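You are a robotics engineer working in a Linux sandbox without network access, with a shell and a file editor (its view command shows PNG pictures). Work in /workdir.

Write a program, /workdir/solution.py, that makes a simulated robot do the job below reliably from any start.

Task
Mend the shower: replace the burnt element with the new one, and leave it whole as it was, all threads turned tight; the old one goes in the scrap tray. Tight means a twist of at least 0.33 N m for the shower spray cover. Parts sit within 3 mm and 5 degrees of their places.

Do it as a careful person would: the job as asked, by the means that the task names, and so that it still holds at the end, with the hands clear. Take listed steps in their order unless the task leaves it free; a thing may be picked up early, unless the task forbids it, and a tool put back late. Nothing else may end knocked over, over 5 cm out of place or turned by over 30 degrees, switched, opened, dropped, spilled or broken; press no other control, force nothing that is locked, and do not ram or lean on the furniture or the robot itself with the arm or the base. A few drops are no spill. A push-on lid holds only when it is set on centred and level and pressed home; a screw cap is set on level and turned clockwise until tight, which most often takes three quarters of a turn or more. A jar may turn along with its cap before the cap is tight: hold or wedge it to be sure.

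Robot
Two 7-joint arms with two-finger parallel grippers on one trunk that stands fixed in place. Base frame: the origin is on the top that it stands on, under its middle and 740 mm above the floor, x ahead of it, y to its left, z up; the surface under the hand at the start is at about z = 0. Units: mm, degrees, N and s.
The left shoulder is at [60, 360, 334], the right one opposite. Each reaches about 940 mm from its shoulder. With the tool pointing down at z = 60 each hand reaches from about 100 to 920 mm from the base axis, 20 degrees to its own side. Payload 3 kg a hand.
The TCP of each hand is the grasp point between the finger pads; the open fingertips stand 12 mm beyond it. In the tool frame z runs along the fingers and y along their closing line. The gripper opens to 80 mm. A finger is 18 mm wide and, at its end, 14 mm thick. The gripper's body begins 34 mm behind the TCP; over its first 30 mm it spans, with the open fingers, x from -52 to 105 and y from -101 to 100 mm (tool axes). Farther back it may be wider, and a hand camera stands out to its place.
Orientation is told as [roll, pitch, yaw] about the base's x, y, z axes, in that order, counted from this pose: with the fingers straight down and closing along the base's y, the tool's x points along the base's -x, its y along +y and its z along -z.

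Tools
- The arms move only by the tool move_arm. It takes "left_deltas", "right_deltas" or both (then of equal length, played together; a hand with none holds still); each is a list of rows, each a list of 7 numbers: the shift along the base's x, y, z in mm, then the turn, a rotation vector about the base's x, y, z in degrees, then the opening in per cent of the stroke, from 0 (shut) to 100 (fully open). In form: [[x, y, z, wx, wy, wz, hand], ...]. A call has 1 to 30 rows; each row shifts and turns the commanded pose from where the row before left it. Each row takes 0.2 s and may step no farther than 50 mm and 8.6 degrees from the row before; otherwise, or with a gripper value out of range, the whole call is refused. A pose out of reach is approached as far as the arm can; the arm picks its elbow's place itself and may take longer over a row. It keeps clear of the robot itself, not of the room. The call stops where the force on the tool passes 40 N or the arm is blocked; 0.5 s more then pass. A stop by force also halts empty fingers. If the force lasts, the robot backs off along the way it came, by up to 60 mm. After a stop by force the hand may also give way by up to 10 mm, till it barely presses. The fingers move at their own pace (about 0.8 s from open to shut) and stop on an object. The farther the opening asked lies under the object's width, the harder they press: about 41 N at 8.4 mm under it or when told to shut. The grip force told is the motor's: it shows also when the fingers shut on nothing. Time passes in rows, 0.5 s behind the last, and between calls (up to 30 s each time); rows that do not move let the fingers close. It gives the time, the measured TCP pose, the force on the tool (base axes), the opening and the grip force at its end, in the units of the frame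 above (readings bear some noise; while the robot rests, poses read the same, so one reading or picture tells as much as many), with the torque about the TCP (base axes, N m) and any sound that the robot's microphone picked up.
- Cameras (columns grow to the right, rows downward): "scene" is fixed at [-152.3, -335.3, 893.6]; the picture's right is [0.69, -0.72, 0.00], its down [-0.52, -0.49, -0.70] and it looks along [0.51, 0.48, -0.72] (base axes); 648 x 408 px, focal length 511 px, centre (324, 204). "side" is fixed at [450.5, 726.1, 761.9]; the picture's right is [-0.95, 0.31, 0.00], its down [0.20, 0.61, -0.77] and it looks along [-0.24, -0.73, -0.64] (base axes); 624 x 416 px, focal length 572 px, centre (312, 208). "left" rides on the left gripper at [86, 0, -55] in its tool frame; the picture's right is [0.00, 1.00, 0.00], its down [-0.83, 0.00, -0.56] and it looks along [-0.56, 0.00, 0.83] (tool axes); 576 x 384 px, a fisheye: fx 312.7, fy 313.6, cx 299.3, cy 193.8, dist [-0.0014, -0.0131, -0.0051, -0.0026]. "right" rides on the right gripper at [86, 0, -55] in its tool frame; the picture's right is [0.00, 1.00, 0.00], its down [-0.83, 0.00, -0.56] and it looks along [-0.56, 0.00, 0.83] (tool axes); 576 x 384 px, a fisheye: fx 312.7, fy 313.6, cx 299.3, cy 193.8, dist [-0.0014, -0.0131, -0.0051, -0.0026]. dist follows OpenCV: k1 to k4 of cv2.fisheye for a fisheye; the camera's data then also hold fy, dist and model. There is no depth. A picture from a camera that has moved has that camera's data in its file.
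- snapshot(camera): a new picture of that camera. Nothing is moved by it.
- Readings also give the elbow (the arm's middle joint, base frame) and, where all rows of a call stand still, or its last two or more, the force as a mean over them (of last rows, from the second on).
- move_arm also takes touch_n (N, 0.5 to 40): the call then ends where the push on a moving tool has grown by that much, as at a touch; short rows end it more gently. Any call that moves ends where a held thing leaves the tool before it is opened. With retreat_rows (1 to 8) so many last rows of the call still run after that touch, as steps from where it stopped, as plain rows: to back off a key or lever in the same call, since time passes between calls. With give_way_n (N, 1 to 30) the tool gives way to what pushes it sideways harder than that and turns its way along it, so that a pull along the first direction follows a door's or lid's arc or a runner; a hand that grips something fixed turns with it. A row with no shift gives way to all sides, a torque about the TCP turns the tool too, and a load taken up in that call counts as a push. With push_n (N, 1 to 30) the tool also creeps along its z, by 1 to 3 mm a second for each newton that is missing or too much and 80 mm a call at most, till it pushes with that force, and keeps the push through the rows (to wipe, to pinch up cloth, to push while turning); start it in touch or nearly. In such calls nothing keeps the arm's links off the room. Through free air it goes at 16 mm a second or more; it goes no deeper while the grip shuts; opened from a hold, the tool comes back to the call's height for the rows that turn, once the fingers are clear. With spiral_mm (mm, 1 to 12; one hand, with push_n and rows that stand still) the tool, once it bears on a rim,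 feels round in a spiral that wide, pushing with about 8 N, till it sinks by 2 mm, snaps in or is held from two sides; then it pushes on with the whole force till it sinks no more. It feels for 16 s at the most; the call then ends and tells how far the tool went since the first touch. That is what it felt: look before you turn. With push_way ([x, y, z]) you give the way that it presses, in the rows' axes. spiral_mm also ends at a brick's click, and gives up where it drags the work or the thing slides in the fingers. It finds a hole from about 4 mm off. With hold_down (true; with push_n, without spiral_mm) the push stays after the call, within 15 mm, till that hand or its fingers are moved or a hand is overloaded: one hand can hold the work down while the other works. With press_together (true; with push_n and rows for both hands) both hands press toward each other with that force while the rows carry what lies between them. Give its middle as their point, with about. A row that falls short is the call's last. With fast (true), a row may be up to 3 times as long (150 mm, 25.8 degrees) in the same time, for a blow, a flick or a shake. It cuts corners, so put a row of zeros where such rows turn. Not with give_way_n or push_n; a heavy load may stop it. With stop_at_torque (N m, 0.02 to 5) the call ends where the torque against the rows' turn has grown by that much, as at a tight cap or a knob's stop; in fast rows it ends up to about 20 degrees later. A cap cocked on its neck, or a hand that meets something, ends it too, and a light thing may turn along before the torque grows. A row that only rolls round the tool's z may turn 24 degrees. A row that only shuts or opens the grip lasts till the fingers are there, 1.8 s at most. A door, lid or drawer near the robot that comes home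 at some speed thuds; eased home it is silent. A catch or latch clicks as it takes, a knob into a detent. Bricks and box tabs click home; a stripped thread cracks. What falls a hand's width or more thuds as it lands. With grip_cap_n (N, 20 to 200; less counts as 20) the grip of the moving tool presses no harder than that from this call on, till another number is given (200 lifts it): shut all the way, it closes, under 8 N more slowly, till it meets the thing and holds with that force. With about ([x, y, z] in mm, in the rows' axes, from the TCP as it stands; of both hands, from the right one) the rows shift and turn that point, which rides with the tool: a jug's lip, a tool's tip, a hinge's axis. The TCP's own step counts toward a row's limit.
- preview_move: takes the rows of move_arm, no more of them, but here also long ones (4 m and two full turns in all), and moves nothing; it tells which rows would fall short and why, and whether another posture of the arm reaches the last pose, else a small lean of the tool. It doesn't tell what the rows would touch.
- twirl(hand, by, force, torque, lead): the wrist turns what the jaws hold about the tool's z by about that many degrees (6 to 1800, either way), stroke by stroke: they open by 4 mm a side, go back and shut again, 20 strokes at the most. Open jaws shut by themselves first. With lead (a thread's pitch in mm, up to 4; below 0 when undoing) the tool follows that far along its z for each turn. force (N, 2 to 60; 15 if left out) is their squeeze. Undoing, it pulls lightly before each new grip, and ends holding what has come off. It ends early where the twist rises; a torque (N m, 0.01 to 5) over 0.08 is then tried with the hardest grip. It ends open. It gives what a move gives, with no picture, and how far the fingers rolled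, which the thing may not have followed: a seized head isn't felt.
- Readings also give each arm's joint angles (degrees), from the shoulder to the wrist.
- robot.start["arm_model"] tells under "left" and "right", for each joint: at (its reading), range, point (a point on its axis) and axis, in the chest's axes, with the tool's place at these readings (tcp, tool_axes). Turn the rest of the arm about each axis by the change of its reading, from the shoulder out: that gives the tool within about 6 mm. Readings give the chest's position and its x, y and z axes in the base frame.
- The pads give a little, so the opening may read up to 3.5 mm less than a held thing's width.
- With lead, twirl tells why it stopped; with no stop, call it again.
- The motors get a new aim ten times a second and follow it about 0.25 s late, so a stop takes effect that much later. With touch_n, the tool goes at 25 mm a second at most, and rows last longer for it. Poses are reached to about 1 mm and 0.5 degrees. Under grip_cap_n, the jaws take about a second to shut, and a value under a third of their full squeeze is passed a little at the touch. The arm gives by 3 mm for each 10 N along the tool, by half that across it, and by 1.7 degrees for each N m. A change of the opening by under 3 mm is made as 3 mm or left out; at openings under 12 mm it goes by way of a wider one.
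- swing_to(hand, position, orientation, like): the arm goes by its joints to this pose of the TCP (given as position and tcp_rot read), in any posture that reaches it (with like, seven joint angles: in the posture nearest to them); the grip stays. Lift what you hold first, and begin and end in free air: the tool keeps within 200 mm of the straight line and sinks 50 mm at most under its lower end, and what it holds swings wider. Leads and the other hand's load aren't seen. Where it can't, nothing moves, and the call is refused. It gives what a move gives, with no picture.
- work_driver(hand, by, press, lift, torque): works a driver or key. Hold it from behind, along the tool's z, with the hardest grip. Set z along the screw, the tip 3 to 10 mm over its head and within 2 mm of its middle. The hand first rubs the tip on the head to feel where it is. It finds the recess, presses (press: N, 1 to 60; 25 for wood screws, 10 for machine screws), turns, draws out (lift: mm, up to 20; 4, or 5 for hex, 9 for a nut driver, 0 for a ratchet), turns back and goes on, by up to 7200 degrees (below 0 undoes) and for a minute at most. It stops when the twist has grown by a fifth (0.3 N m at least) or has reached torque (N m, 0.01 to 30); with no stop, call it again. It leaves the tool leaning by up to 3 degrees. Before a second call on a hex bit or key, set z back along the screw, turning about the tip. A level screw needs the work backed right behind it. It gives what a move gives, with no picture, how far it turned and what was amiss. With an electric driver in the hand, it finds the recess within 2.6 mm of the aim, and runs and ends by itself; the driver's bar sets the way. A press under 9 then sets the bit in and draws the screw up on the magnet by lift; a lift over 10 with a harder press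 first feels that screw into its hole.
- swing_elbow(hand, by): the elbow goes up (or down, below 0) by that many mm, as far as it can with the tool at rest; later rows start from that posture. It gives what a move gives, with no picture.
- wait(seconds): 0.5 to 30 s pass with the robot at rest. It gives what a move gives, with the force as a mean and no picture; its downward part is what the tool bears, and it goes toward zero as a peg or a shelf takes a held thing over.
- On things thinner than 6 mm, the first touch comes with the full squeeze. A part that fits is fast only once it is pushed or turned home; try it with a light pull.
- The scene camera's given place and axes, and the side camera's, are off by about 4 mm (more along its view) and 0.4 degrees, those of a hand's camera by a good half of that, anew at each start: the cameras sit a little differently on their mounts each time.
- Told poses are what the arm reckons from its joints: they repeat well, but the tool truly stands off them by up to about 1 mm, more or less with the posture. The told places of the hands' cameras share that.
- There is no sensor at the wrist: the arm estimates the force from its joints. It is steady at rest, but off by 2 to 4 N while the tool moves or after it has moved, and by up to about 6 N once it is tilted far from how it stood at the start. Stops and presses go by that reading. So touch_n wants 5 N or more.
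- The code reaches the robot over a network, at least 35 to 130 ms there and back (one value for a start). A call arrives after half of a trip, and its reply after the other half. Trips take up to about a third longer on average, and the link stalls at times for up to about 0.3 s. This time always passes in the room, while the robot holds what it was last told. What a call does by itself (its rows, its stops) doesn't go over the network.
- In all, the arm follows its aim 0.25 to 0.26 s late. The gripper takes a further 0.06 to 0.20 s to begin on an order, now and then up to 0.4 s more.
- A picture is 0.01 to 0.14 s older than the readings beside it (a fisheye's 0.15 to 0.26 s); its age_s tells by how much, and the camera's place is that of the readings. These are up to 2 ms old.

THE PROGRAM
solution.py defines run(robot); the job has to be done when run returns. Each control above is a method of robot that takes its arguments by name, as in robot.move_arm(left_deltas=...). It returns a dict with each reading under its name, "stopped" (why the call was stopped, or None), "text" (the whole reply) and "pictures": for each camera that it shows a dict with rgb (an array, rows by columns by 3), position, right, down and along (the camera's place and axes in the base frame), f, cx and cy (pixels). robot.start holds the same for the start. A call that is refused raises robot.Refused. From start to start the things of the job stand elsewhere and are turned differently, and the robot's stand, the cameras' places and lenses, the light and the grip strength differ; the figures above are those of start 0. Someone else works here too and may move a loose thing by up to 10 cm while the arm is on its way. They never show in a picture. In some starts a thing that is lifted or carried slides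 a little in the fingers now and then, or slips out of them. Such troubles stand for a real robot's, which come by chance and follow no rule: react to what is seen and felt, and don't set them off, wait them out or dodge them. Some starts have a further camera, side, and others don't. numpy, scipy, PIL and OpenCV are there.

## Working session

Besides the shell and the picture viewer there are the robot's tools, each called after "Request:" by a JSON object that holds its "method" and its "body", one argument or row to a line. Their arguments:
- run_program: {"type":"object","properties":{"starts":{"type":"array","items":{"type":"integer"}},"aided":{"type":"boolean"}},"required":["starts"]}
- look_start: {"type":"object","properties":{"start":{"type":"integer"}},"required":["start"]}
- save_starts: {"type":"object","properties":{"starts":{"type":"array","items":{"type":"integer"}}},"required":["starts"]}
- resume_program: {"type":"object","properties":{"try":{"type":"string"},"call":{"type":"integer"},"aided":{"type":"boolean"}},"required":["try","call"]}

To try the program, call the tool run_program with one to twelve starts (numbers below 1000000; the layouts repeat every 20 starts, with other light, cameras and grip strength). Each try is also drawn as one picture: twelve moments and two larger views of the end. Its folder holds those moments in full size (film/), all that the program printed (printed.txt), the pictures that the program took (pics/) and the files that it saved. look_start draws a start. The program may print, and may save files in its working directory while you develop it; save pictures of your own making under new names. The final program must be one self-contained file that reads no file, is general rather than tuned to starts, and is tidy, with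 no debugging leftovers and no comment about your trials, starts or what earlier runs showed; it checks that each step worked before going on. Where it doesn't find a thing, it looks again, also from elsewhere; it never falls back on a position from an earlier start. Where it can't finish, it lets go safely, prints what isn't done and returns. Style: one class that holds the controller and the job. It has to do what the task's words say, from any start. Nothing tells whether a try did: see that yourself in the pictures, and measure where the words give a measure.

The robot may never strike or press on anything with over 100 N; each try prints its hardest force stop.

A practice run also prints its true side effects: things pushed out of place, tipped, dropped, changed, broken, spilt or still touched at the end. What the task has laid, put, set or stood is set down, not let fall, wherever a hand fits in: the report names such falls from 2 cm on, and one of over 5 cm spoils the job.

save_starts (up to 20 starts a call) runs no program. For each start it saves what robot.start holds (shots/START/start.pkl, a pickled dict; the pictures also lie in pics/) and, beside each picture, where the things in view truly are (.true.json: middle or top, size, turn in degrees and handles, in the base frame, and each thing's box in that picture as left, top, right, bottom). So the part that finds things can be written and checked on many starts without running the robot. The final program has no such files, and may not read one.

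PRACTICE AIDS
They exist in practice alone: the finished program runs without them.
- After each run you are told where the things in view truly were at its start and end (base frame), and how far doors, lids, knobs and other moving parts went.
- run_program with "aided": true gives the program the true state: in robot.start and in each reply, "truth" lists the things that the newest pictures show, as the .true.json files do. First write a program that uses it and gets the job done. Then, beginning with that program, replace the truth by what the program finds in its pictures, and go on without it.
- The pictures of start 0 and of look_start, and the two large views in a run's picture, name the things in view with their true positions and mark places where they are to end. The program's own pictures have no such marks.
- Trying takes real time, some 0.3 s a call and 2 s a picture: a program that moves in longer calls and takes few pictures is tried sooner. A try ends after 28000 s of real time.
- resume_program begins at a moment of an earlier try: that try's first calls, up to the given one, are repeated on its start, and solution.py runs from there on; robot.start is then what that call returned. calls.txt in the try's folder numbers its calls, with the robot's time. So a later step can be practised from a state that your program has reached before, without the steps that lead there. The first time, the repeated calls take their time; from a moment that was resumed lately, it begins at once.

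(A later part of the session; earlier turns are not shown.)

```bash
        self.approach(hand, at(self.aim[hand][0], self.grip_height("cover") + 17))
        self.press(hand, self.grip_height("cover"), 6)
        self.relax(hand)
        self.load[hand] = None
        self.note_shower(part["top"])
        for _ in range(3):
            self.twirl(by=1500, force=25, lead=2, torque=TIGHT)
            if "torque asked for" in self.reading["text"]:
                break
        self.let_go(hand, 80)
        self.shift(hand, 40 * UP)
        top = at(self.axis, part["top"])
        seen = spray_holes(self.look_at(hand, top, 135, slant=30), top)
        if seen is None or np.abs(seen - top).max() > 1.5:
            raise RuntimeError("the cover is not screwed home")

    # The elements

    def lay_down(self, place, floor):
        """Lay the element that the fitter holds by its head onto a surface, leaning it over first."""
        hand, length = self.fitter, self.grip_height("element", on_table=True)
        poses, costs = [], []
        for yaw, pitch in itertools.product(range(0, 360, 15), (40, 25, 10)):
            axes = attitude(yaw, -pitch * heading(yaw + 90))
            low = max(length * np.cos(np.radians(pitch)) + 6 * np.sin(np.radians(pitch)),
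                      (length - PIN_LENGTH) * np.cos(np.radians(pitch)) + ELEMENT_RADIUS * np.sin(np.radians(pitch)))
            position = at(place - 25 * axes[:, 2], floor + low)
            poses.append((position, axes))
            costs.append(3 * self.strain(hand, position, axes) - pitch / 20)
        costs = costs + 0.3 * np.maximum(0, 20 - self.clearance(hand, poses, 45))
        poses = [poses[i] for i in np.argsort(costs)]
        return poses[self.go_to_first(hand, [(position + 45 * UP, axes) for position, axes in poses])][0][2]

    def scrap_old_element(self):
        hand = self.fitter
        self.grip_on_shower("element")
        self.lift_off("element", RIM_TOP)
        for _ in range(5):
            tray = self.solids["tray"]["centre"]
            height = self.lay_down(at(tray, 0), TRAY_FLOOR)
            self.look(hand)
            if self.touch_down(hand, height) is not None:
                break
        self.let_go(hand, 45)
        self.shift(hand, -40 * self.aim[hand][1][:, 2])
        self.look_at(hand, at(tray, 0), 200)

    def socket_yaw(self):
        """The direction of the line through the empty socket's two holes."""
        hand, socket = self.fitter, at(self.axis, SOCKET_TOP)
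        for turned in (0, 80, -80):
            view = self.look_at(hand, socket, 130, slant=20, yaw=self.easy_yaw(hand, socket) + turned)
            middle, yaw, strength = find_pair(view, -view["light"], socket, np.eye(3), 4)
            if strength > 0.08 and np.linalg.norm(middle) < 2.5:
                return yaw
        raise RuntimeError("the socket's holes were not found")

    def element_grips(self, hand, centre, axis, for_passing):
        """Grips of the lying element as (pose, opening, width), the roomiest first."""
        normal = unit(UP - axis[2] * axis)
        square = np.column_stack([axis, np.cross(-normal, axis), -normal])
        if for_passing:
            kinds = itertools.product([0], [10.5], (0, 10, -10, 20, -20), (0, 15))
        else:
            kinds = itertools.product((0, 180, 90, -90, 25, -25, 155, -155), (0, 9, -9), range(-36, 37, 12), range(-36, 37, 12))
        groups = {}
        for spin, along, roll, pitch in kinds:
            endways = abs(spin) == 90
            if endways and along:
                continue
            axes = square @ turn((roll, 0, 0)) @ turn((0, -pitch, 0)) @ turn((0, 0, spin))
            position = centre + (PIN_LENGTH / 2 if endways else along) * axis - 4.5 * axes[:, 2]
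            strain = self.strain(hand, position, axes)
            if strain < 1:
                cost = np.hypot(roll, pitch) / 8 + abs(along) / 9 + 3 * endways + 4 * (spin % 90 != 0) + 3 * strain
                for opening in (62,) if endways else (50,) if spin % 90 else (42, 33):
                    groups.setdefault((opening, 46 if endways else 22), []).append((position, axes, cost + (opening == 33)))
        grips = []
        for (opening, width), group in groups.items():
            fingers, body = hand_points(opening)
            poses = [(position + max(0, 2.5 - position[2] - (fingers @ axes[2]).min()) * UP, axes) for position, axes, _ in group]
            backed = [(position - 25 * axes[:, 2], axes) for position, axes in poses]
            tips = np.minimum(self.gaps(fingers, poses, ["element"]), self.gaps(fingers, backed, ["element"]))
            room = np.minimum(self.gaps(body, poses, ["element"]), self.gaps(body, backed, ["element"]))
            for pose, (position, axes, cost), tip, gap in zip(poses, group, tips, room):
                gap, lifted = min(gap, pose[0][2] + (body @ axes[2]).min()), pose[0][2] - position[2]
                if lifted < 5 and tip > (3 if for_passing else -1.5) and gap > (9 if for_passing else 4):
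                    grips.append((cost + lifted + 1.5 * max(0, 6 - tip) + 0.6 * max(0, 18 - gap), pose, opening, width))
        return [grip[1:] for grip in sorted(grips, key=lambda grip: grip[0])]

    def choose_grip(self, hand, centre, axis, for_passing):
        for pose, opening, width in self.element_grips(hand, centre, axis, for_passing)[:15]:
            if self.in_reach(hand, (pose[0] - 28 * pose[1][:, 2], pose[1]), pose):
                return pose, opening, width
        return None

    def grip_element(self, hand, centre, axis, grip):
        """Carry out a grip of the lying element; gives its middle and axis in the tool's frame, or None."""
        (position, axes), opening, width = grip
        self.opening[hand] = opening
        self.travel(hand, (position - 28 * axes[:, 2], axes))
        self.settle(hand)
        seen = find_lying([self.unhidden(self.look(hand))], "pale", centre, reach=8)
        if self.approach(hand, position):
            self.settle(hand)
            self.look(hand)
            if self.grip(hand, width):
                held = axes.T @ (centre - position) * [1, 0, 1], axes.T @ axis
                self.solids.pop("element")
                self.load[hand] = cylinder(*held, ELEMENT_RADIUS, ELEMENT_BODY + 2 * PIN_LENGTH)[::4]
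                self.shift(hand, -28 * axes[:, 2], step=8)
                self.check_load(hand)
                return held
        self.let_go(hand, opening)
        self.move(hand, position - 28 * axes[:, 2])
        return None

    def move_element(self, hand, centre, axis, grip):
        """Lay the element where the helper can take it the right way round."""
        (position, axes), opening, _ = grip
        if self.grip_element(hand, centre, axis, grip) is None:
            return
        places, room = self.free_places(self.helper)
        options = []
        for place, gap in zip(places, room):
            for turned in (-90, -45, 0, 45, 90) if gap > 60 else ():
                spin = turn((self.easy_yaw(self.helper, place) + turned + 180 - bearing(axis)) * UP)
                pose = at(place, centre[2]) + spin @ (position - centre), spin @ axes
                strain = self.strain(hand, *pose) + self.strain(self.helper, at(place, 16), attitude(bearing(spin @ axis) + 180))
                options.append((apart(place, centre) + 4 * max(0, 130 - gap) + 300 * strain + abs(turned), place, pose))
        options = sorted(options, key=lambda option: option[0])[:40]
        clear = self.clearance(hand, [pose for *_, pose in options], opening) > 5
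        options = [option for option, good in zip(options, clear) if good]
        _, place, pose = options[self.go_to_first(hand, [(p + 25 * UP, r) for *_, (p, r) in options])]
        self.touch_down(hand, pose[0][2])
        self.let_go(hand, opening)
        self.places["element"] = place
        self.shift(hand, -35 * pose[1][:, 2])

    def fetch_element(self):
        """The helper picks up the new element, pins toward its camera; gives how it lies in the tool's frame."""
        self.stand_by(self.fitter)
        for _ in range(7):
            centre, axis = self.locate_element(self.helper)
            grip = self.choose_grip(self.helper, centre, axis, True)
            if grip:
                held = self.grip_element(self.helper, centre, axis, grip)
                if held:
                    return held
                continue
            grip = self.choose_grip(self.helper, centre, axis, False)
            if grip:
                self.move_element(self.helper, centre, axis, grip)
                continue
            self.stand_by(self.helper)
            centre, axis = self.locate_element(self.fitter)
            grip = self.choose_grip(self.fitter, centre, axis, False)
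            if not grip:
                break
            self.move_element(self.fitter, centre, axis, grip)
            self.stand_by(self.fitter)
        raise RuntimeError("the new element could not be picked up")

    def pass_element(self, held):
        """The fitter takes the element by its head, crosswise to the helper's jaws."""
        helper, fitter, side = self.helper, self.fitter, SIDE[self.helper]
        taking = attitude(0, (side * 45, 0, 0))
        pins = taking[:, 2]
        tool_y, axis = np.array([0.0, 1, 0]), unit(held[1] * [1, 0, 1])
        giving = np.column_stack([pins, side * heading(0), np.cross(pins, side * heading(0))])
        giving = giving @ np.column_stack([axis, tool_y, np.cross(axis, tool_y)]).T
        options = []
        for x, y, z in itertools.product((420, 380, 340), (0, 70, -70), (220, 260, 300)):
            centre = np.array([x, y, z], float)
            poses = (centre - giving @ held[0], giving), (centre - (ELEMENT_BODY / 2 - PARTS["element"]["depth"]) * pins, taking)
            rolled = [(poses[1][0], taking @ turn(roll * UP)) for roll in range(0, 360, 45)]
            if min(self.clearance(helper, poses[:1]).min(), self.clearance(fitter, rolled).min()) > 30:
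                options.append((z + abs(y) + 2 * max(0, 140 - apart(centre, self.axis)), poses))
        options = [poses for _, poses in sorted(options, key=lambda option: option[0])]
        _, (position, _) = options[self.go_to_first(helper, [poses[0] for poses in options])]
        self.settle(helper)
        self.opening[fitter] = 44
        self.travel(fitter, (position - 90 * pins, taking))
        self.move(fitter, position - 30 * pins)
        self.settle(fitter)
        self.check_load(helper)
        self.look(helper)
        if not (self.approach(fitter, position) and self.grip(fitter, PARTS["element"]["width"])):
            raise RuntimeError("the element could not be passed over")
        self.take_up("element")
        self.let_go(helper, 80)
        self.shift(helper, -30 * giving[:, 2])
        self.shift(helper, 20 * pins)

    def measure_pins(self):
        """Roll the element before the helper's camera: gives its pins' middle and direction in the fitter's frame."""
        fitter, (position, start) = self.fitter, self.aim[self.fitter]
        middle = (self.grip_height("element", on_table=True) - PIN_LENGTH / 2) * UP
        rows, seen, directions = [], [], []
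        for roll in (0, 90, 180):
            self.move(fitter, position, start @ turn(SIDE[fitter] * roll * UP))
            view = self.look(self.helper)
            self.check_load(fitter)
            tool, axes = self.pose(fitter)
            place, direction, strength = find_pair(view, view["brass"], tool + axes @ middle, axes, 10)
            rows.append(np.hstack([np.eye(2), (axes.T @ start)[:2, :2]]))
            seen.append(place)
            directions.append(direction)
        fit, misses, *_ = np.linalg.lstsq(np.vstack(rows), np.concatenate(seen), rcond=None)
        return at(fit[:2], 0), directions[0] + np.mean(wrap(np.array(directions) - directions[0], 180))

    def plug_in_element(self, holes):
        hand = self.fitter
        self.pass_element(self.fetch_element())
        offset, direction = self.measure_pins()
        self.shift(self.helper, -60 * self.aim[self.helper][1][:, 2])
        self.stand_by(self.helper)
        middle = self.easy_yaw(hand, self.axis)
        yaw = middle + wrap(holes + direction - middle, 180)
        self.over_shower(RIM_TOP + self.grip_height("element", on_table=True) + 8, yaw, offset)
        self.look(hand)
        if not self.lower_in("element", 34):
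            raise RuntimeError("the element's pins did not find the socket")
        self.let_go(hand, 50)
        self.note_shower(PARTS["element"]["top"])
        if abs(self.feel_top("element")) > 2:
            raise RuntimeError("the new element is not home")

    # The job

    def withdraw(self):
        for hand in SIDE:
            self.stand_by(hand)

    def mend(self):
        top = {name: part["top"] for name, part in PARTS.items()}
        self.prepare()
        self.take_off("cover", top["strainer"])
        self.take_off("strainer", top["chamber"])
        self.take_off("chamber", top["element"])
        self.scrap_old_element()
        self.plug_in_element(self.socket_yaw())
        self.put_back("chamber", top["element"], push=36)
        self.put_back("strainer", top["chamber"])
        self.screw_on_cover()
        self.withdraw()


def run(robot):
    ShowerRepair(robot).mend()
EOF
cat > tools/devlog.py <<'EOF'


# ---- development logging (never in the final file) ----
import inspect as _inspect, traceback as _tb, time as _time
_LOG = []
def _fmt(x, d=0):
    if isinstance(x, dict): return '<view>' if 'light' in x else '{' + ','.join(f'{k}:{_fmt(v)}' for k, v in x.items()) + '}'
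    if isinstance(x, np.ndarray):
        if x.shape == (3, 3):
            y, l = yaw_and_lean(x); return f'R({y:.0f};{l[0]:.0f},{l[1]:.0f})'
        return '[' + ' '.join(f'{v:.1f}' if abs(v) > 2 else f'{v:.2f}' for v in x.ravel()) + ']' if x.size <= 8 else f'<{x.shape}>'
    if isinstance(x, (list, tuple)): return '(' + ', '.join(_fmt(v) for v in x) + ')' if len(x) <= 5 else f'<{len(x)}>'
    if isinstance(x, (float, np.floating)): return f'{x:.2f}'
    return str(x)
_depth = [0]
def _log(s): _LOG.append('  ' * _depth[0] + s)
def _wrap(name, f):
    def g(*a, **k):
        _log(f'{name}({", ".join([_fmt(v) for v in a if not isinstance(v, ShowerRepair)] + [n + "=" + _fmt(v) for n, v in k.items()])})')
        _depth[0] += 1; n = len(_LOG)
        try: r = f(*a, **k)
        except Exception as e:
            _log(f'!! {type(e).__name__}: {e}'); raise
        finally: _depth[0] -= 1
        if r is not None:
            if len(_LOG) == n: _LOG[-1] += ' -> ' + _fmt(r)
            else: _log(f'{name} -> ' + _fmt(r))
        return r
    return g
_QUIET = set('pose force width heard unhidden wrist easy_yaw strain gaps clearance waypoints rows route move shift look check_load grip_height note_shower free_places searching element_grips relax let_go take_up travel settle'.split())
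for _n, _f in list(vars(ShowerRepair).items()):
    if _inspect.isfunction(_f) and not _n.startswith('_') and _n not in _QUIET and not _inspect.isgeneratorfunction(_f): setattr(ShowerRepair, _n, _wrap(_n, _f))
for _n in [n for n in globals() if n.startswith('find_')] + ['spray_holes', 'fit_mount', 'loose_things']:
    globals()[_n] = _wrap(_n, globals()[_n])
_fo = fit_outline
def fit_outline(*a, **k):
    r = _fo(*a, **k); _log('outline ' + _fmt(r)); return r
class _Proxy:
    def __init__(s, robot): s.r = robot; s.start = robot.start; s.Refused = robot.Refused; s.n = 0; s.job = None; s.states = {}
    def __getattr__(s, name):
        def call(**k):
            s.n += 1
            r = getattr(s.r, name)(**k)
            h = k.get('hand') or k.get('camera') or ('left' if 'left_deltas' in k else 'right')
            if name == 'preview_move':
                if 'every row' not in r['text']: _log(f'#{s.n} preview {r["text"][:200]!r}')
                return r
            rows = k.get(h + '_deltas', [])
            o = ' '.join(f'{a}={v}' for a, v in k.items() if not a.endswith('deltas') and a not in ('hand', 'camera'))
            ex = {a: v for a, v in r.items() if not a.startswith(('left_', 'right_', 'chest')) and 'joints allow' not in a and a not in ('t', 'text', 'pictures', 'truth', 'stops so far') and v}
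            if h in SIDE:
                _log(f'#{s.n} {name[:5]} {h[0]} n{len(rows)} {o} t{r["t"]:.0f} {r[h + "_position"]} {r[h + "_tcp_rot"]} F{r.get(h + "_mean force", r[h + "_wrist_force"])} w{r[h + "_gripper_width"]} g{r[h + "_grasp_force"]} J{[round(j) for j in r[h + "_joint angles"]]} {ex or ""}'.replace(', ', ','))
            if name == 'snapshot':
                s.states[s.n] = dict(hand=h, mount=s.job.mount[h].tolist(), tint=[float(t) for t in s.job.tint.get(h, [])], width=r[h + '_gripper_width'],
                                     poses={a: (r[a + '_position'], r[a + '_tcp_rot']) for a in SIDE}, origin=[float(v) for v in r['pictures'][h]['position']],
                                     solids={a: {b: (c.tolist() if isinstance(c, np.ndarray) else c) for b, c in v.items()} for a, v in s.job.solids.items()},
                                     stack=[f.function for f in _inspect.stack()[1:14] if f.function not in ('g', 'call')], truth=r.get('truth'))
                if r.get('truth'):
                    _log('   T ' + '; '.join(f'{t["name"].replace("shower ", "")} {t["centre"]} y{t["yaw"]:.0f} t{t["tilt"]}'.replace('.0', '').replace(', ', ',') for t in r['truth'] if 'centre' in t and 'leaflet' not in t['name']))
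            return r
        return call
def run(robot):
    import pickle
    p = _Proxy(robot); job = p.job = ShowerRepair(p)
    try: job.mend()
    except Exception:
        _LOG.append(_tb.format_exc()); print('FAILED', _tb.format_exc().splitlines()[-1], 'call', p.n)
    finally:
        open('log.txt', 'w').write('\n'.join(_LOG) + '\n'); pickle.dump(p.states, open('states.pkl', 'wb'))
EOF
cat > tools/build.sh <<'EOF'
#!/bin/bash
cd /workdir; cat src/[a-e]_*.py > solution.py
[ "$1" = dev ] && cat tools/devlog.py >> solution.py
python3 -c "import solution" && python3 -m pyflakes solution.py 2>/dev/null; rm -rf __pycache__; wc -l solution.py
EOF
chmod +x tools/build.sh; tools/build.sh dev
python3 - <<'EOF'
s=open('tools/offline.py').read()
s=s.replace("HOLE_RINGS=np.array([6.5,13.5,20.5])\n","").replace("WORK_AREA=((300,0),(340,680)); ELEMENT_RADIUS=11.5; ELEMENT_BODY=41.\n","").replace("centre=np.array([c['cx'],c['cy']])","centre=np.array([c['cx'],c['cy']])-0.5")
open('tools/offline.py','w').write(s)
EOF
python3 tools/t_cal.py | grep -v png
```

```text
1340 solution.py
0.99 [-0.19  0.49  0.69  0.07  0.04  0.04  1.23] [1.43 1.28 3.   0.12 0.2  0.15 0.42]
1 [-0.26  0.45 -0.73  0.06  0.01  0.04  1.03] [1.32 1.29 3.02 0.12 0.14 0.16 0.54]
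1.01 [-0.34  0.41 -2.16  0.06 -0.02  0.04  1.06] [1.33 1.3  3.05 0.12 0.24 0.16 0.56]
```

```bash
cd /workdir; ls; wc -l src/*.py; cat tools/build.sh; cat tools/devlog.py; cat src/a_geometry.py
```

```text
exp
pics
runs
shots
solution.py
src
start0
tools
v
  153 src/a_geometry.py
  231 src/b_vision.py
  103 src/c_finders.py
  243 src/d_control.py
  541 src/e_job.py
 1271 total
#!/bin/bash
cd /workdir; cat src/[a-e]_*.py > solution.py
[ "$1" = dev ] && cat tools/devlog.py >> solution.py
python3 -c "import solution" && python3 -m pyflakes solution.py 2>/dev/null; rm -rf __pycache__; wc -l solution.py


# ---- development logging (never in the final file) ----
import inspect as _inspect, traceback as _tb, time as _time
_LOG = []
def _fmt(x, d=0):
    if isinstance(x, dict): return '<view>' if 'light' in x else '{' + ','.join(f'{k}:{_fmt(v)}' for k, v in x.items()) + '}'
    if isinstance(x, np.ndarray):
        if x.shape == (3, 3):
            y, l = yaw_and_lean(x); return f'R({y:.0f};{l[0]:.0f},{l[1]:.0f})'
        return '[' + ' '.join(f'{v:.1f}' if abs(v) > 2 else f'{v:.2f}' for v in x.ravel()) + ']' if x.size <= 8 else f'<{x.shape}>'
    if isinstance(x, (list, tuple)): return '(' + ', '.join(_fmt(v) for v in x) + ')' if len(x) <= 5 else f'<{len(x)}>'
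    if isinstance(x, (float, np.floating)): return f'{x:.2f}'
    return str(x)
_depth = [0]
def _log(s): _LOG.append('  ' * _depth[0] + s)
def _wrap(name, f):
    def g(*a, **k):
        _log(f'{name}({", ".join([_fmt(v) for v in a if not isinstance(v, ShowerRepair)] + [n + "=" + _fmt(v) for n, v in k.items()])})')
        _depth[0] += 1; n = len(_LOG)
        try: r = f(*a, **k)
        except Exception as e:
            _log(f'!! {type(e).__name__}: {e}'); raise
        finally: _depth[0] -= 1
        if r is not None:
            if len(_LOG) == n: _LOG[-1] += ' -> ' + _fmt(r)
            else: _log(f'{name} -> ' + _fmt(r))
        return r
    return g
_QUIET = set('pose force width heard unhidden wrist easy_yaw strain gaps clearance waypoints rows route move shift look check_load grip_height note_shower free_places searching element_grips relax let_go take_up travel settle'.split())
for _n, _f in list(vars(ShowerRepair).items()):
    if _inspect.isfunction(_f) and not _n.startswith('_') and _n not in _QUIET and not _inspect.isgeneratorfunction(_f): setattr(ShowerRepair, _n, _wrap(_n, _f))
for _n in [n for n in globals() if n.startswith('find_')] + ['spray_holes', 'fit_mount', 'loose_things']:
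    globals()[_n] = _wrap(_n, globals()[_n])
_fo = fit_outline
def fit_outline(*a, **k):
    r = _fo(*a, **k); _log('outline ' + _fmt(r)); return r
class _Proxy:
    def __init__(s, robot): s.r = robot; s.start = robot.start; s.Refused = robot.Refused; s.n = 0; s.job = None; s.states = {}
    def __getattr__(s, name):
        def call(**k):
            s.n += 1
            r = getattr(s.r, name)(**k)
            h = k.get('hand') or k.get('camera') or ('left' if 'left_deltas' in k else 'right')
            if name == 'preview_move':
                if 'every row' not in r['text']: _log(f'#{s.n} preview {r["text"][:200]!r}')
                return r
            rows = k.get(h + '_deltas', [])
            o = ' '.join(f'{a}={v}' for a, v in k.items() if not a.endswith('deltas') and a not in ('hand', 'camera'))
            ex = {a: v for a, v in r.items() if not a.startswith(('left_', 'right_', 'chest')) and 'joints allow' not in a and a not in ('t', 'text', 'pictures', 'truth', 'stops so far') and v}
            if h in SIDE:
                _log(f'#{s.n} {name[:5]} {h[0]} n{len(rows)} {o} t{r["t"]:.0f} {r[h + "_position"]} {r[h + "_tcp_rot"]} F{r.get(h + "_mean force", r[h + "_wrist_force"])} w{r[h + "_gripper_width"]} g{r[h + "_grasp_force"]} J{[round(j) for j in r[h + "_joint angles"]]} {ex or ""}'.replace(', ', ','))
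            if name == 'snapshot':
                s.states[s.n] = dict(hand=h, mount=s.job.mount[h].tolist(), tint=[float(t) for t in s.job.tint.get(h, [])], width=r[h + '_gripper_width'],
                                     poses={a: (r[a + '_position'], r[a + '_tcp_rot']) for a in SIDE}, origin=[float(v) for v in r['pictures'][h]['position']],
                                     solids={a: {b: (c.tolist() if isinstance(c, np.ndarray) else c) for b, c in v.items()} for a, v in s.job.solids.items()},
                                     stack=[f.function for f in _inspect.stack()[1:14] if f.function not in ('g', 'call')], truth=r.get('truth'))
                if r.get('truth'):
                    _log('   T ' + '; '.join(f'{t["name"].replace("shower ", "")} {t["centre"]} y{t["yaw"]:.0f} t{t["tilt"]}'.replace('.0', '').replace(', ', ',') for t in r['truth'] if 'centre' in t and 'leaflet' not in t['name']))
            return r
        return call
def run(robot):
    import pickle
    p = _Proxy(robot); job = p.job = ShowerRepair(p)
    try: job.mend()
    except Exception:
        _LOG.append(_tb.format_exc()); print('FAILED', _tb.format_exc().splitlines()[-1], 'call', p.n)
    finally:
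        open('log.txt', 'w').write('\n'.join(_LOG) + '\n'); pickle.dump(p.states, open('states.pkl', 'wb'))
"""Mends the electric shower with two arms.

One hand, the fitter, takes off the cover, the strainer and the chamber with its seal, lays the
burnt element in the scrap tray and builds the shower up again. The other hand, the helper, picks
up the new element, passes it over head first and shows the fitter where its pins are.
Lengths are in mm, angles in degrees, forces in N.
"""
import itertools

import cv2
import numpy as np
from scipy import ndimage
from scipy.optimize import least_squares, minimize
from scipy.spatial.transform import Rotation

UP = np.array([0.0, 0.0, 1.0])
DOWN = np.diag([-1.0, 1.0, -1.0])
SIDE = {"left": 1, "right": -1}
CAMERA = np.array([86.0, 0.0, -55.0])
CAMERA_SLANT = 34
ROLL_MIDDLE, ROLL_SPAN = -45, 164
WORK_AREA = (300, 0), (340, 680)

# The parts: heights in the whole shower, how far under its top each is gripped, and their outlines
# as (height, radius) rings with the material that shows them.
PARTS = {
    "cover": dict(top=154, height=67, depth=8, width=57, look="pale", rings=((0, 50.5), (22, 50), (38, 42), (67, 28))),
    "strainer": dict(top=143, height=11, depth=-2.5, width=49, look="pale", rings=((0, 25), (11, 25))),
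    "chamber": dict(top=140, height=55, depth=8, width=43.5, look="blue", rings=((31, 22), (55, 22))),
    "element": dict(top=133, height=47, depth=8, width=22),
}
RIM_TOP, SOCKET_TOP, TRAY_FLOOR = 97, 92, 4
HOLE_RINGS = np.array([6.5, 13.5, 20.5])
ELEMENT_RADIUS, ELEMENT_BODY, PIN_LENGTH, PIN_SPACING = 11.5, 41, 6, 12
TIGHT = 0.55


# Geometry

def turn(vector):
    """The matrix of a rotation vector."""
    return Rotation.from_rotvec(np.asarray(vector, float), degrees=True).as_matrix()


def heading(angle):
    return np.array([np.cos(np.radians(angle)), np.sin(np.radians(angle)), 0.0])


def bearing(vector):
    return np.degrees(np.arctan2(vector[1], vector[0]))


def wrap(angle, period=360):
    return (angle + period / 2) % period - period / 2


def unit(vector):
    return vector / max(np.linalg.norm(vector), 1e-9)


def at(point, height):
    return np.array([point[0], point[1], height], float)


def apart(a, b):
    """Distance in plan."""
    return float(np.hypot(a[0] - b[0], a[1] - b[1]))


def attitude(yaw, lean=(0, 0, 0)):
    """Axes of a tool that points down, is turned by yaw and then leant by a rotation vector."""
    return turn(lean) @ turn(yaw * UP) @ DOWN


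def yaw_and_lean(axes):
    lean = unit(np.cross(-UP, axes[:, 2])) * np.degrees(np.arccos(np.clip(-axes[2, 2], -1, 1)))
    return bearing(-(turn(-lean) @ axes)[:, 0]), lean


def circle(centre, axis, radius, count=32):
    first = unit(np.cross(axis, UP if abs(axis[2]) < 0.9 else heading(0)))
    angles = np.linspace(0, 2 * np.pi, count, endpoint=False)[:, None]
    return centre + radius * (np.cos(angles) * first + np.sin(angles) * np.cross(axis, first))


def plan_grid(centre, half, step):
    """Points in plan, indexed by x and then y."""
    lines = [c + np.arange(-h, h + step / 2, step) for c, h in zip(centre[:2], half)]
    return np.stack(np.meshgrid(*lines, indexing="ij"), -1)


def raised(points, height):
    return np.concatenate([points[..., :2], np.full(points.shape[:-1] + (1,), float(height))], -1)


def ramp(value, low, high):
    return np.clip((value - low) / (high - low), 0, 1)


# Obstacles: upright prisms with rounded corners, which may be hollow or have a front that leans back

def block(centre, yaw, half, top, rounding=0.0, slope=None, wall=np.inf):
    return dict(centre=np.array(centre[:2], float), yaw=yaw, half=np.array(half, float), top=top,
                rounding=rounding, slope=slope, wall=wall)


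def column(centre, radius, top):
    return block(centre, 0, (radius, radius), top, radius)


def distance_to(solid, points):
    """Signed distance of points from a prism."""
    local = (points[..., :2] - solid["centre"]) @ turn(solid["yaw"] * UP)[:2, :2]
    beyond = np.abs(local) - solid["half"] + solid["rounding"]
    side = np.linalg.norm(np.maximum(beyond, 0), axis=-1) + np.minimum(beyond.max(-1), 0) - solid["rounding"]
    side = np.maximum(side, -side - solid["wall"])
    over = points[..., 2] - solid["top"]
    gap = np.hypot(np.maximum(side, 0), np.maximum(over, 0)) + np.minimum(np.maximum(side, over), 0)
    if solid["slope"]:
        face = points[..., 2] - solid["slope"] * (local[..., 0] + solid["half"][0])
        gap = np.maximum(gap, face / np.hypot(1, solid["slope"]))
    return gap


def corners(solid):
    """Points whose convex hull is the prism."""
    inner = (solid["half"] - solid["rounding"]) * np.array([[1, 1], [1, -1], [-1, 1], [-1, -1]])
    foot = (inner[:, None] + circle(np.zeros(3), UP, solid["rounding"], 12)[:, :2]).reshape(-1, 2)
    head = foot.copy()
    if solid["slope"]:
        head[:, 0] = np.maximum(head[:, 0], solid["top"] / solid["slope"] - solid["half"][0])
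    placed = np.concatenate([raised(foot, 0), raised(head, solid["top"])]) @ turn(solid["yaw"] * UP).T
    return placed + at(solid["centre"], 0)


def box_points(xs, ys, zs, step):
    lines = [np.linspace(a, b, int(np.ceil((b - a) / step)) + 1) for a, b in (xs, ys, zs)]
    return np.array(list(itertools.product(*lines)))


def hand_points(width):
    """Points on the fingers, and on the rest of the hand and its wrist, in the tool's frame."""
    finger = np.concatenate([box_points((-9, 9), (0, 13), (-5, 12), 9), box_points((-10, 10), (12, 26), (-30, -20), 14)])
    finger = finger + [0, width / 2, 0]
    body = [box_points((-17, 17), (-100, 100), (-34, -34), 17), box_points((-21, 21), (-101, 101), (-105, -60), 42),
            box_points((-52, -52), (-16, 16), (-79, -44), 18), box_points((-25, 25), (-95, 95), (-155, -125), 50)]
    body += [box_points((x, x), (-14, 14), (z, z), 28) for x, z in ((97, -48), (109, -68), (73, -60), (86, -81), (50, -78))]
    body += [circle(z * UP, UP, 52, 10) for z in (-140, -180, -220, -265)]
    return np.concatenate([finger, finger * [1, -1, 1]]), np.concatenate(body)


def cylinder(centre, axis, radius, length):
    return np.concatenate([circle(centre + end * length / 2 * axis, axis, radius) for end in (-1, 1)])
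```

```bash
cd /workdir; cat src/b_vision.py src/c_finders.py
```

```text
# Pictures

def distortion(angle, view):
    return angle * np.polyval([*view["dist"][::-1], 1], angle ** 2)


def project(view, points):
    """Column and row of points in a fisheye picture."""
    local = (points - view["origin"]) @ view["axes"].T
    radial = np.hypot(local[..., 0], local[..., 1]) + 1e-9
    angle = np.minimum(np.arctan2(radial, local[..., 2]), 1.35)
    return view["centre"] + view["focal"] * local[..., :2] * (distortion(angle, view) / radial)[..., None]


def rays(view, pixels):
    flat = (pixels - view["centre"]) / view["focal"]
    radial = np.linalg.norm(flat, axis=-1) + 1e-9
    angle = radial
    for _ in range(6):
        angle = angle + radial - distortion(angle, view)
    return np.concatenate([flat * (np.sin(angle) / radial)[..., None], np.cos(angle)[..., None]], -1) @ view["axes"]


def pick(image, pixels):
    return ndimage.map_coordinates(image, [pixels[..., 1], pixels[..., 0]], order=1)


def sample(view, name, points):
    return pick(view[name], project(view, points))


def tints(rgb):
    """Log brightness, and the logs of red and of blue over green."""
    logs = np.log(cv2.GaussianBlur(np.asarray(rgb, np.float32), (0, 0), 0.8) + 4)
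    return logs.mean(-1), logs[..., 0] - logs[..., 1], logs[..., 2] - logs[..., 1]


def materials(rgb, table_tint):
    """How much each pixel looks like each material, judged against the table's own tint."""
    light, red, blue = tints(rgb)
    red, blue = red - table_tint[0], blue - table_tint[1]
    pale = ramp(blue + 0.25 * np.minimum(red, 0.2), 0.06, 0.17) * ramp(red, 0.62, 0.5) * ramp(blue - red, 0.36, 0.26)
    return dict(light=light, pale=pale,
                table=(1 - pale) * ramp(red, 0.3, 0.2) * ramp(np.abs(blue), 0.2, 0.12),
                wood=ramp(red, 0.2, 0.3) * ramp(red, 0.72, 0.6) * ramp(blue, 0.06, 0),
                red=ramp(red, 0.55, 0.75), blue=ramp(blue - red, 0.3, 0.6),
                brass=ramp(red - blue, 0.2, 1.0) * ramp(blue, 0, -0.2))


def past_the_hand(view, position, axes, width):
    """The pixels that the camera's own hand doesn't fill."""
    rows, columns = view["light"].shape
    way = rays(view, np.stack(np.meshgrid(np.arange(columns), np.arange(rows)), -1).astype(float)) @ axes
    eye = (view["origin"] - position) @ axes
    hidden = way[..., 2] < -0.36 * way[..., 0]
    for x in (-11, 0, 11):
        reach = (x - eye[0]) / np.minimum(way[..., 0], -1e-6)
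        y, z = np.abs(eye[1] + reach * way[..., 1]) - width / 2, eye[2] + reach * way[..., 2]
        hidden |= (z < 15) & (y > -3) & (y < 17 + 14 * ramp(z, 0, -20))
    return (~hidden).astype(np.float32)


def without(view, solids, margin=3):
    """The view with what these solids may fill marked as unseen."""
    seen = view["seen"].copy()
    for solid in solids:
        points = corners(solid)
        between = np.linspace(0, 1, 5)[:, None, None, None]
        points = (between * points[::3, None] + (1 - between) * points[::3]).reshape(-1, 3).tolist() + points.tolist()
        outline = cv2.convexHull(np.rint(project(view, np.array(points))).astype(np.int32))
        cv2.fillConvexPoly(seen, outline, 0)
        cv2.polylines(seen, [outline], True, 0, 2 * margin)
    return dict(view, seen=seen)


def in_any(views, name, points):
    return np.max([sample(view, name, points) * sample(view, "seen", points) for view in views], 0)


def in_all(views, name, points):
    """The least share of a material among the views that show each point; 0 where none does."""
    seen = np.array([sample(view, "seen", points) > 0.5 for view in views])
    return np.where(seen, [sample(view, name, points) for view in views], 1).min(0) * seen.any(0)


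def filtered(image, kernel):
    return cv2.filter2D(image.astype(np.float32), -1, (kernel / kernel.sum()).astype(np.float32),
                        borderType=cv2.BORDER_CONSTANT)


def ring_mean(image, step, inner, outer):
    radius = np.linalg.norm(plan_grid((0, 0), [step * np.ceil(outer / step)] * 2, step), axis=-1)
    return filtered(image, (radius >= inner) & (radius <= outer))


def peak(image):
    return np.unravel_index(np.argmax(image), image.shape)


def fit_box(inside, outside, grid, half, yaws, band, front_only=False):
    """Score, centre and yaw of the rectangle that has the one map just inside it and the other just outside."""
    step = grid[1, 0, 0] - grid[0, 0, 0]
    cells = plan_grid((0, 0), [step * np.ceil((np.hypot(*half) + band) / step)] * 2, step)
    best = (-1, None, None)
    for yaw in yaws:
        local = cells @ turn(yaw * UP)[:2, :2]
        edge = (np.abs(local) - half).max(-1)
        used = (np.abs(edge) < band) & ((local[..., 0] < 40 - half[0]) | (not front_only))
        score = filtered(inside, used & (edge < 0)) * filtered(outside, used & (edge >= 0))
        best = max(best, (float(score.max()), grid[peak(score)], yaw), key=lambda found: found[0])
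    return best


def blobs(image, grid, count, spacing):
    """Places and strengths of the strongest peaks of a map on a regular grid."""
    step = np.linalg.norm(grid[1, 0] - grid[0, 0])
    top = (image == ndimage.maximum_filter(image, 2 * int(spacing / step) + 1)) & (image > 0)
    top[[0, -1]] = top[:, [0, -1]] = False
    found = []
    for i, j in sorted(np.argwhere(top).tolist(), key=lambda cell: -image[tuple(cell)])[:count]:
        place = grid[i, j].copy()
        for a, b in (((i - 1, j), (i + 1, j)), ((i, j - 1), (i, j + 1))):
            bend = max(2 * image[i, j] - image[a] - image[b], 1e-9)
            place += (grid[b] - grid[i, j]) * (image[b] - image[a]) / (2 * bend)
        found.append((place, float(image[i, j])))
    return found


def dark_spots(view, centre, reach, size, count):
    """The darkest spots of about this radius on the level plane round centre."""
    step = size / 3
    grid = raised(plan_grid(centre, (reach, reach), step), centre[2])
    light = sample(view, "light", grid)
    depth = ndimage.gaussian_filter(light, 5) - ndimage.gaussian_filter(light, 2)
    return blobs(depth * (ndimage.minimum_filter(sample(view, "seen", grid), 9) > 0.9), grid, count, 2 * size)


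def spray_holes(view, near, reach=15):
    """The middle of the cover's three rings of holes, in space, or None."""
    spots = np.array([place for place, _ in dark_spots(view, near, reach + 24, 1.1, 90)]).reshape(-1, 3)[:, :2]
    if len(spots) < 20:
        return None

    def misses(fit, points):
        radius = np.linalg.norm(points - fit[..., None, :2], axis=-1) / fit[..., 2:]
        return radius - HOLE_RINGS[np.abs(radius[..., None] - HOLE_RINGS).argmin(-1)]

    tries = np.concatenate([raised(plan_grid(near, (reach, reach), 0.7), s).reshape(-1, 3) for s in (0.92, 0.96, 1, 1.04, 1.08)])
    fit = tries[np.argmax(np.exp(-2 * misses(tries, spots) ** 2).sum(-1))]
    for limit in (1.2, 0.6):
        holes = spots[np.abs(misses(fit, spots)) < limit]
        if len(holes) < 24:
            return None
        fit = least_squares(misses, fit, args=(holes,), loss="soft_l1", f_scale=0.15).x
    if np.median(np.abs(misses(fit, holes))) > 0.17:
        return None
    return view["origin"] + (at(fit, near[2]) - view["origin"]) / fit[2]


def outline_contrast(view, name, points, band):
    """Along the outline of the points' convex hull: how much more of a material lies inside than outside."""
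    pixels = project(view, points)
    hull = pixels[cv2.convexHull(pixels.astype(np.float32), returnPoints=False)[:, 0]]
    edges = np.roll(hull, -1, 0) - hull
    lengths = np.linalg.norm(edges, axis=1) + 1e-9
    pieces = np.ceil(lengths / 2).astype(int)
    edge = np.repeat(np.arange(len(hull)), pieces)
    share = (np.arange(len(edge)) - (np.cumsum(pieces) - pieces)[edge] + 0.5) / pieces[edge]
    line = hull[edge] + share[:, None] * edges[edge]
    scale = view["focal"][0] / np.linalg.norm(points.mean(0) - view["origin"])
    outward = (edges[:, ::-1] * [1, -1] / lengths[:, None])[edge] * max(band * scale, 1.5)
    probes = line + np.array([-1, -0.4, 0.4, 1])[:, None, None] * outward
    weights = (lengths / pieces)[edge] * pick(view["seen"], probes).min(0) / lengths.sum()
    return weights @ (np.array([0.5, 0.5, -0.5, -0.5]) @ pick(view[name], probes)), weights.sum()


def fit_outline(views, name, shape, start, steps, cost=lambda fit: 0):
    """Fit the convex body shape(fit) to a material's outline; gives the fit and its contrast."""
    def contrast(fit, band):
        found, seen = np.sum([outline_contrast(view, name, shape(fit), band) for view in views], 0)
        return found / max(seen, 0.4 * len(views))

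    fit = np.array(start, float)
    for band in (4, 1.5):
        simplex = np.vstack([fit, fit + np.diag(steps) * band / 4])
        fit = minimize(lambda f: cost(f) - contrast(f, band), fit, method="Nelder-Mead",
                       options=dict(initial_simplex=simplex, xatol=0.05, fatol=1e-3, maxfev=300)).x
    return fit, contrast(fit, 1.5)


def corrected(view, error):
    """The view with its camera shifted and turned, in its own axes, by the error of its mount."""
    return dict(view, origin=view["origin"] + error[:3] @ view["axes"], axes=turn(error[3:]) @ view["axes"])


def fit_mount(sightings, height):
    """The mount's error and the place of a mark at a known height, from (view, place seen) pairs."""
    def misses(fit):
        mark, out = at(fit[6:], height), [fit[:3] / 3, fit[3:6] / 0.25]
        for view, seen in sightings:
            true, told = corrected(view, fit[:6]), view["axes"] @ (seen - view["origin"])
            miss = true["axes"] @ (mark - true["origin"]) - told
            along = (miss @ unit(told)) * unit(told)
            out.append((miss - along) / 0.2 + along / (0.4 * (np.linalg.norm(told) / 140) ** 2))
        return np.concatenate(out)

    fit = least_squares(misses, np.r_[np.zeros(6), sightings[0][1][:2]], loss="soft_l1", f_scale=2)
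    return fit.x[:6], fit.x[6:], float(np.abs(fit.fun[6:]).max())


def find_pair(view, values, centre, axes, reach):
    """Two spots of high value a pin spacing apart, on the plane of axes' x and y through centre.

    Gives their middle and the direction of their line in that plane, and how far the weaker stands out.
    """
    step, half = 0.4, reach + PIN_SPACING
    plane = plan_grid((0, 0), (half, half), step)
    image = pick(values, project(view, centre + plane @ axes[:, :2].T))
    image = ndimage.gaussian_filter(image, 1 / step) - ndimage.gaussian_filter(image, 3 / step)

    def strengths(fit):
        arm = PIN_SPACING / 2 * np.stack([np.cos(np.radians(fit[..., 2])), np.sin(np.radians(fit[..., 2]))], -1)
        return pick(image, (np.array([fit[..., :2] + arm, fit[..., :2] - arm])[..., ::-1].reshape(2, -1, 2) + half) / step)

    tries = np.concatenate([raised(plan_grid((0, 0), (reach, reach), 0.6), a).reshape(-1, 3) for a in range(0, 180, 6)])
    fit = tries[strengths(tries).min(0).argmax()]
    fit = minimize(lambda f: -strengths(f).sum(), fit, method="Nelder-Mead",
                   options=dict(initial_simplex=np.vstack([fit, fit + np.diag([0.5, 0.5, 4])]))).x
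    return fit[:2], fit[2], float(strengths(fit).min())


# Finding the things of the job

def find_shower(views):
    """The shower's axis in plan: a pale dome with the cradle's wood all round its foot."""
    grid = plan_grid(*WORK_AREA, 4)
    dome = ring_mean(in_all(views, "pale", raised(grid, 148)), 4, 0, 26)
    foot = ring_mean(in_any(views, "wood", raised(grid, 14)), 4, 54, 62)
    score = dome * foot
    return grid[peak(score)] if score.max() > 0.25 else None


def find_cradle(views, axis):
    """The cradle's plate and cheeks, and the shower's pipe."""
    grid = plan_grid(axis, (130, 130), 2)
    table = in_any(views, "table", raised(grid, 6))
    _, _, yaw = fit_box(1 - table, table, grid, (64, 86), np.arange(-90, 90, 1.5), 8)
    pipe = np.array([axis + out * heading(yaw)[:2] for out in (75, 85, 95)])
    if in_all(views, "pale", raised(pipe, 55)).mean() < in_all(views, "pale", raised(2 * axis - pipe, 55)).mean():
        yaw += 180
    return dict(plate=block(axis, yaw, (64, 86), 15), cheeks=block(axis, yaw, (42, 72), 67),
                pipe=block(axis + 70 * heading(yaw)[:2], yaw, (36, 11), 68))


def find_board(views, name, half, height, known=()):
    """Centre and yaw of a rectangle of one material that stands on the table, or None."""
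    grid = raised(plan_grid(*WORK_AREA, 4), height)
    stuff = in_all(views, name, grid)
    for solid in known:
        stuff[distance_to(solid, raised(grid, 1)) < 12] = 0
    size = np.hypot(*half)
    score = ring_mean(stuff, 4, 0, min(half)) * ramp(ring_mean(in_any(views, "table", grid), 4, size, size + 30), 0, 0.3)
    if score.max() < 0.5:
        return None
    grid = plan_grid(grid[peak(score)], (size + 44, size + 44), 2)
    stuff = in_all(views, name, raised(grid, height))
    score, centre, yaw = fit_box(stuff, 1 - stuff, grid, half, np.arange(-90, 90, 3), 7)
    return (centre, yaw) if score > 0.4 else None


def find_leaflet(views):
    """The leaflet's stand, from the straight edge that it makes with the table."""
    grid = plan_grid((400, 0), (450, 750), 6)
    table = in_any(views, "table", raised(grid, 0))
    paper = np.minimum(1 - table, in_any(views, "pale", raised(grid, 0)))
    score, centre, yaw = fit_box(paper, table, grid, (97, 210), np.arange(-60, 60, 2), 18, front_only=True)
    return block(centre, yaw, (100, 230), 270, slope=2.0) if score > 0.2 else None


def loose_things(views, name, radius, height, count=3):
    """Places where a thing of about this radius and material may lie, the likeliest first."""
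    grid = raised(plan_grid(*WORK_AREA, 3), height)
    stuff = in_all(views, name, grid)
    ground = np.max([in_any(views, kind, grid) for kind in ("table", "wood", "red")], 0)
    around = ring_mean(ground, 3, 1.3 * radius + 12, 1.3 * radius + 30)
    score = ring_mean(stuff, 3, 0, radius) * around ** 2
    return [place for place, strength in blobs(score, grid, count, 2 * radius) if strength > 0.1]


def find_standing(view, part, near):
    """Where in plan a round part stands on the table close to near, or None."""
    rings = np.concatenate([circle(height * UP, UP, radius) for height, radius in part["rings"]])
    tries = plan_grid(near, (12, 12), 6).reshape(-1, 2)
    start = max(tries, key=lambda place: outline_contrast(view, part["look"], rings + at(place, 0), 6)[0])
    fit, contrast = fit_outline([view], part["look"], lambda place: rings + at(place, 0), start, (3, 3))
    return fit if contrast > 0.45 else None


def slanted(yaw, slant):
    return heading(yaw) * np.cos(np.radians(slant)) + UP * np.sin(np.radians(slant))


def find_lying(views, name, near, reach=30):
    """Middle of the body of an element that lies or leans close to near, and the way its pins point; or None."""
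    grid = plan_grid(near, (reach + 32, reach + 32), 1.5)
    stuff = in_all(views[:1], name, raised(grid, ELEMENT_RADIUS))
    score, centre, yaw = fit_box(stuff, 1 - stuff, grid, (ELEMENT_BODY / 2, ELEMENT_RADIUS), np.arange(0, 180, 7.5), 6)
    if score < 0.25:
        return None

    def shape(fit):
        return cylinder(fit[:3], slanted(*fit[3:]), ELEMENT_RADIUS, ELEMENT_BODY)

    def unlikely(fit):
        return 0.002 * abs(fit[4]) + 0.01 * abs(shape(fit)[:, 2].min())

    fits = [fit_outline(views, name, shape, [*centre, ELEMENT_RADIUS + abs(slant) / 3, yaw, slant], (3, 3, 2, 8, 8), unlikely)
            for slant in (0, -20, 20)]
    fit, contrast = max(fits, key=lambda found: found[1] - unlikely(found[0]))
    if contrast < 0.3:
        return None
    centre, axis = fit[:3], slanted(*fit[3:])

    def pins_toward(way):
        """Brass beyond this end, and the long smooth head at the other."""
        pins, beyond = (np.concatenate([circle(centre + out * way, way, 6, 24) for out in outs]) for outs in ((23, 25), (31, 33)))
        head = np.concatenate([circle(centre - out * way, way, ELEMENT_RADIUS, 24) for out in (11.5, 13.5)])
        head = head[head[:, 2] > head[:, 2].mean() + 3]
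        return sum(np.sort(sample(view, "brass", pins))[-6:].mean() - sample(view, "brass", beyond).mean()
                   + sample(view, "light", head).mean() for view in views)

    return centre, axis if pins_toward(axis) > pins_toward(-axis) else -axis
```

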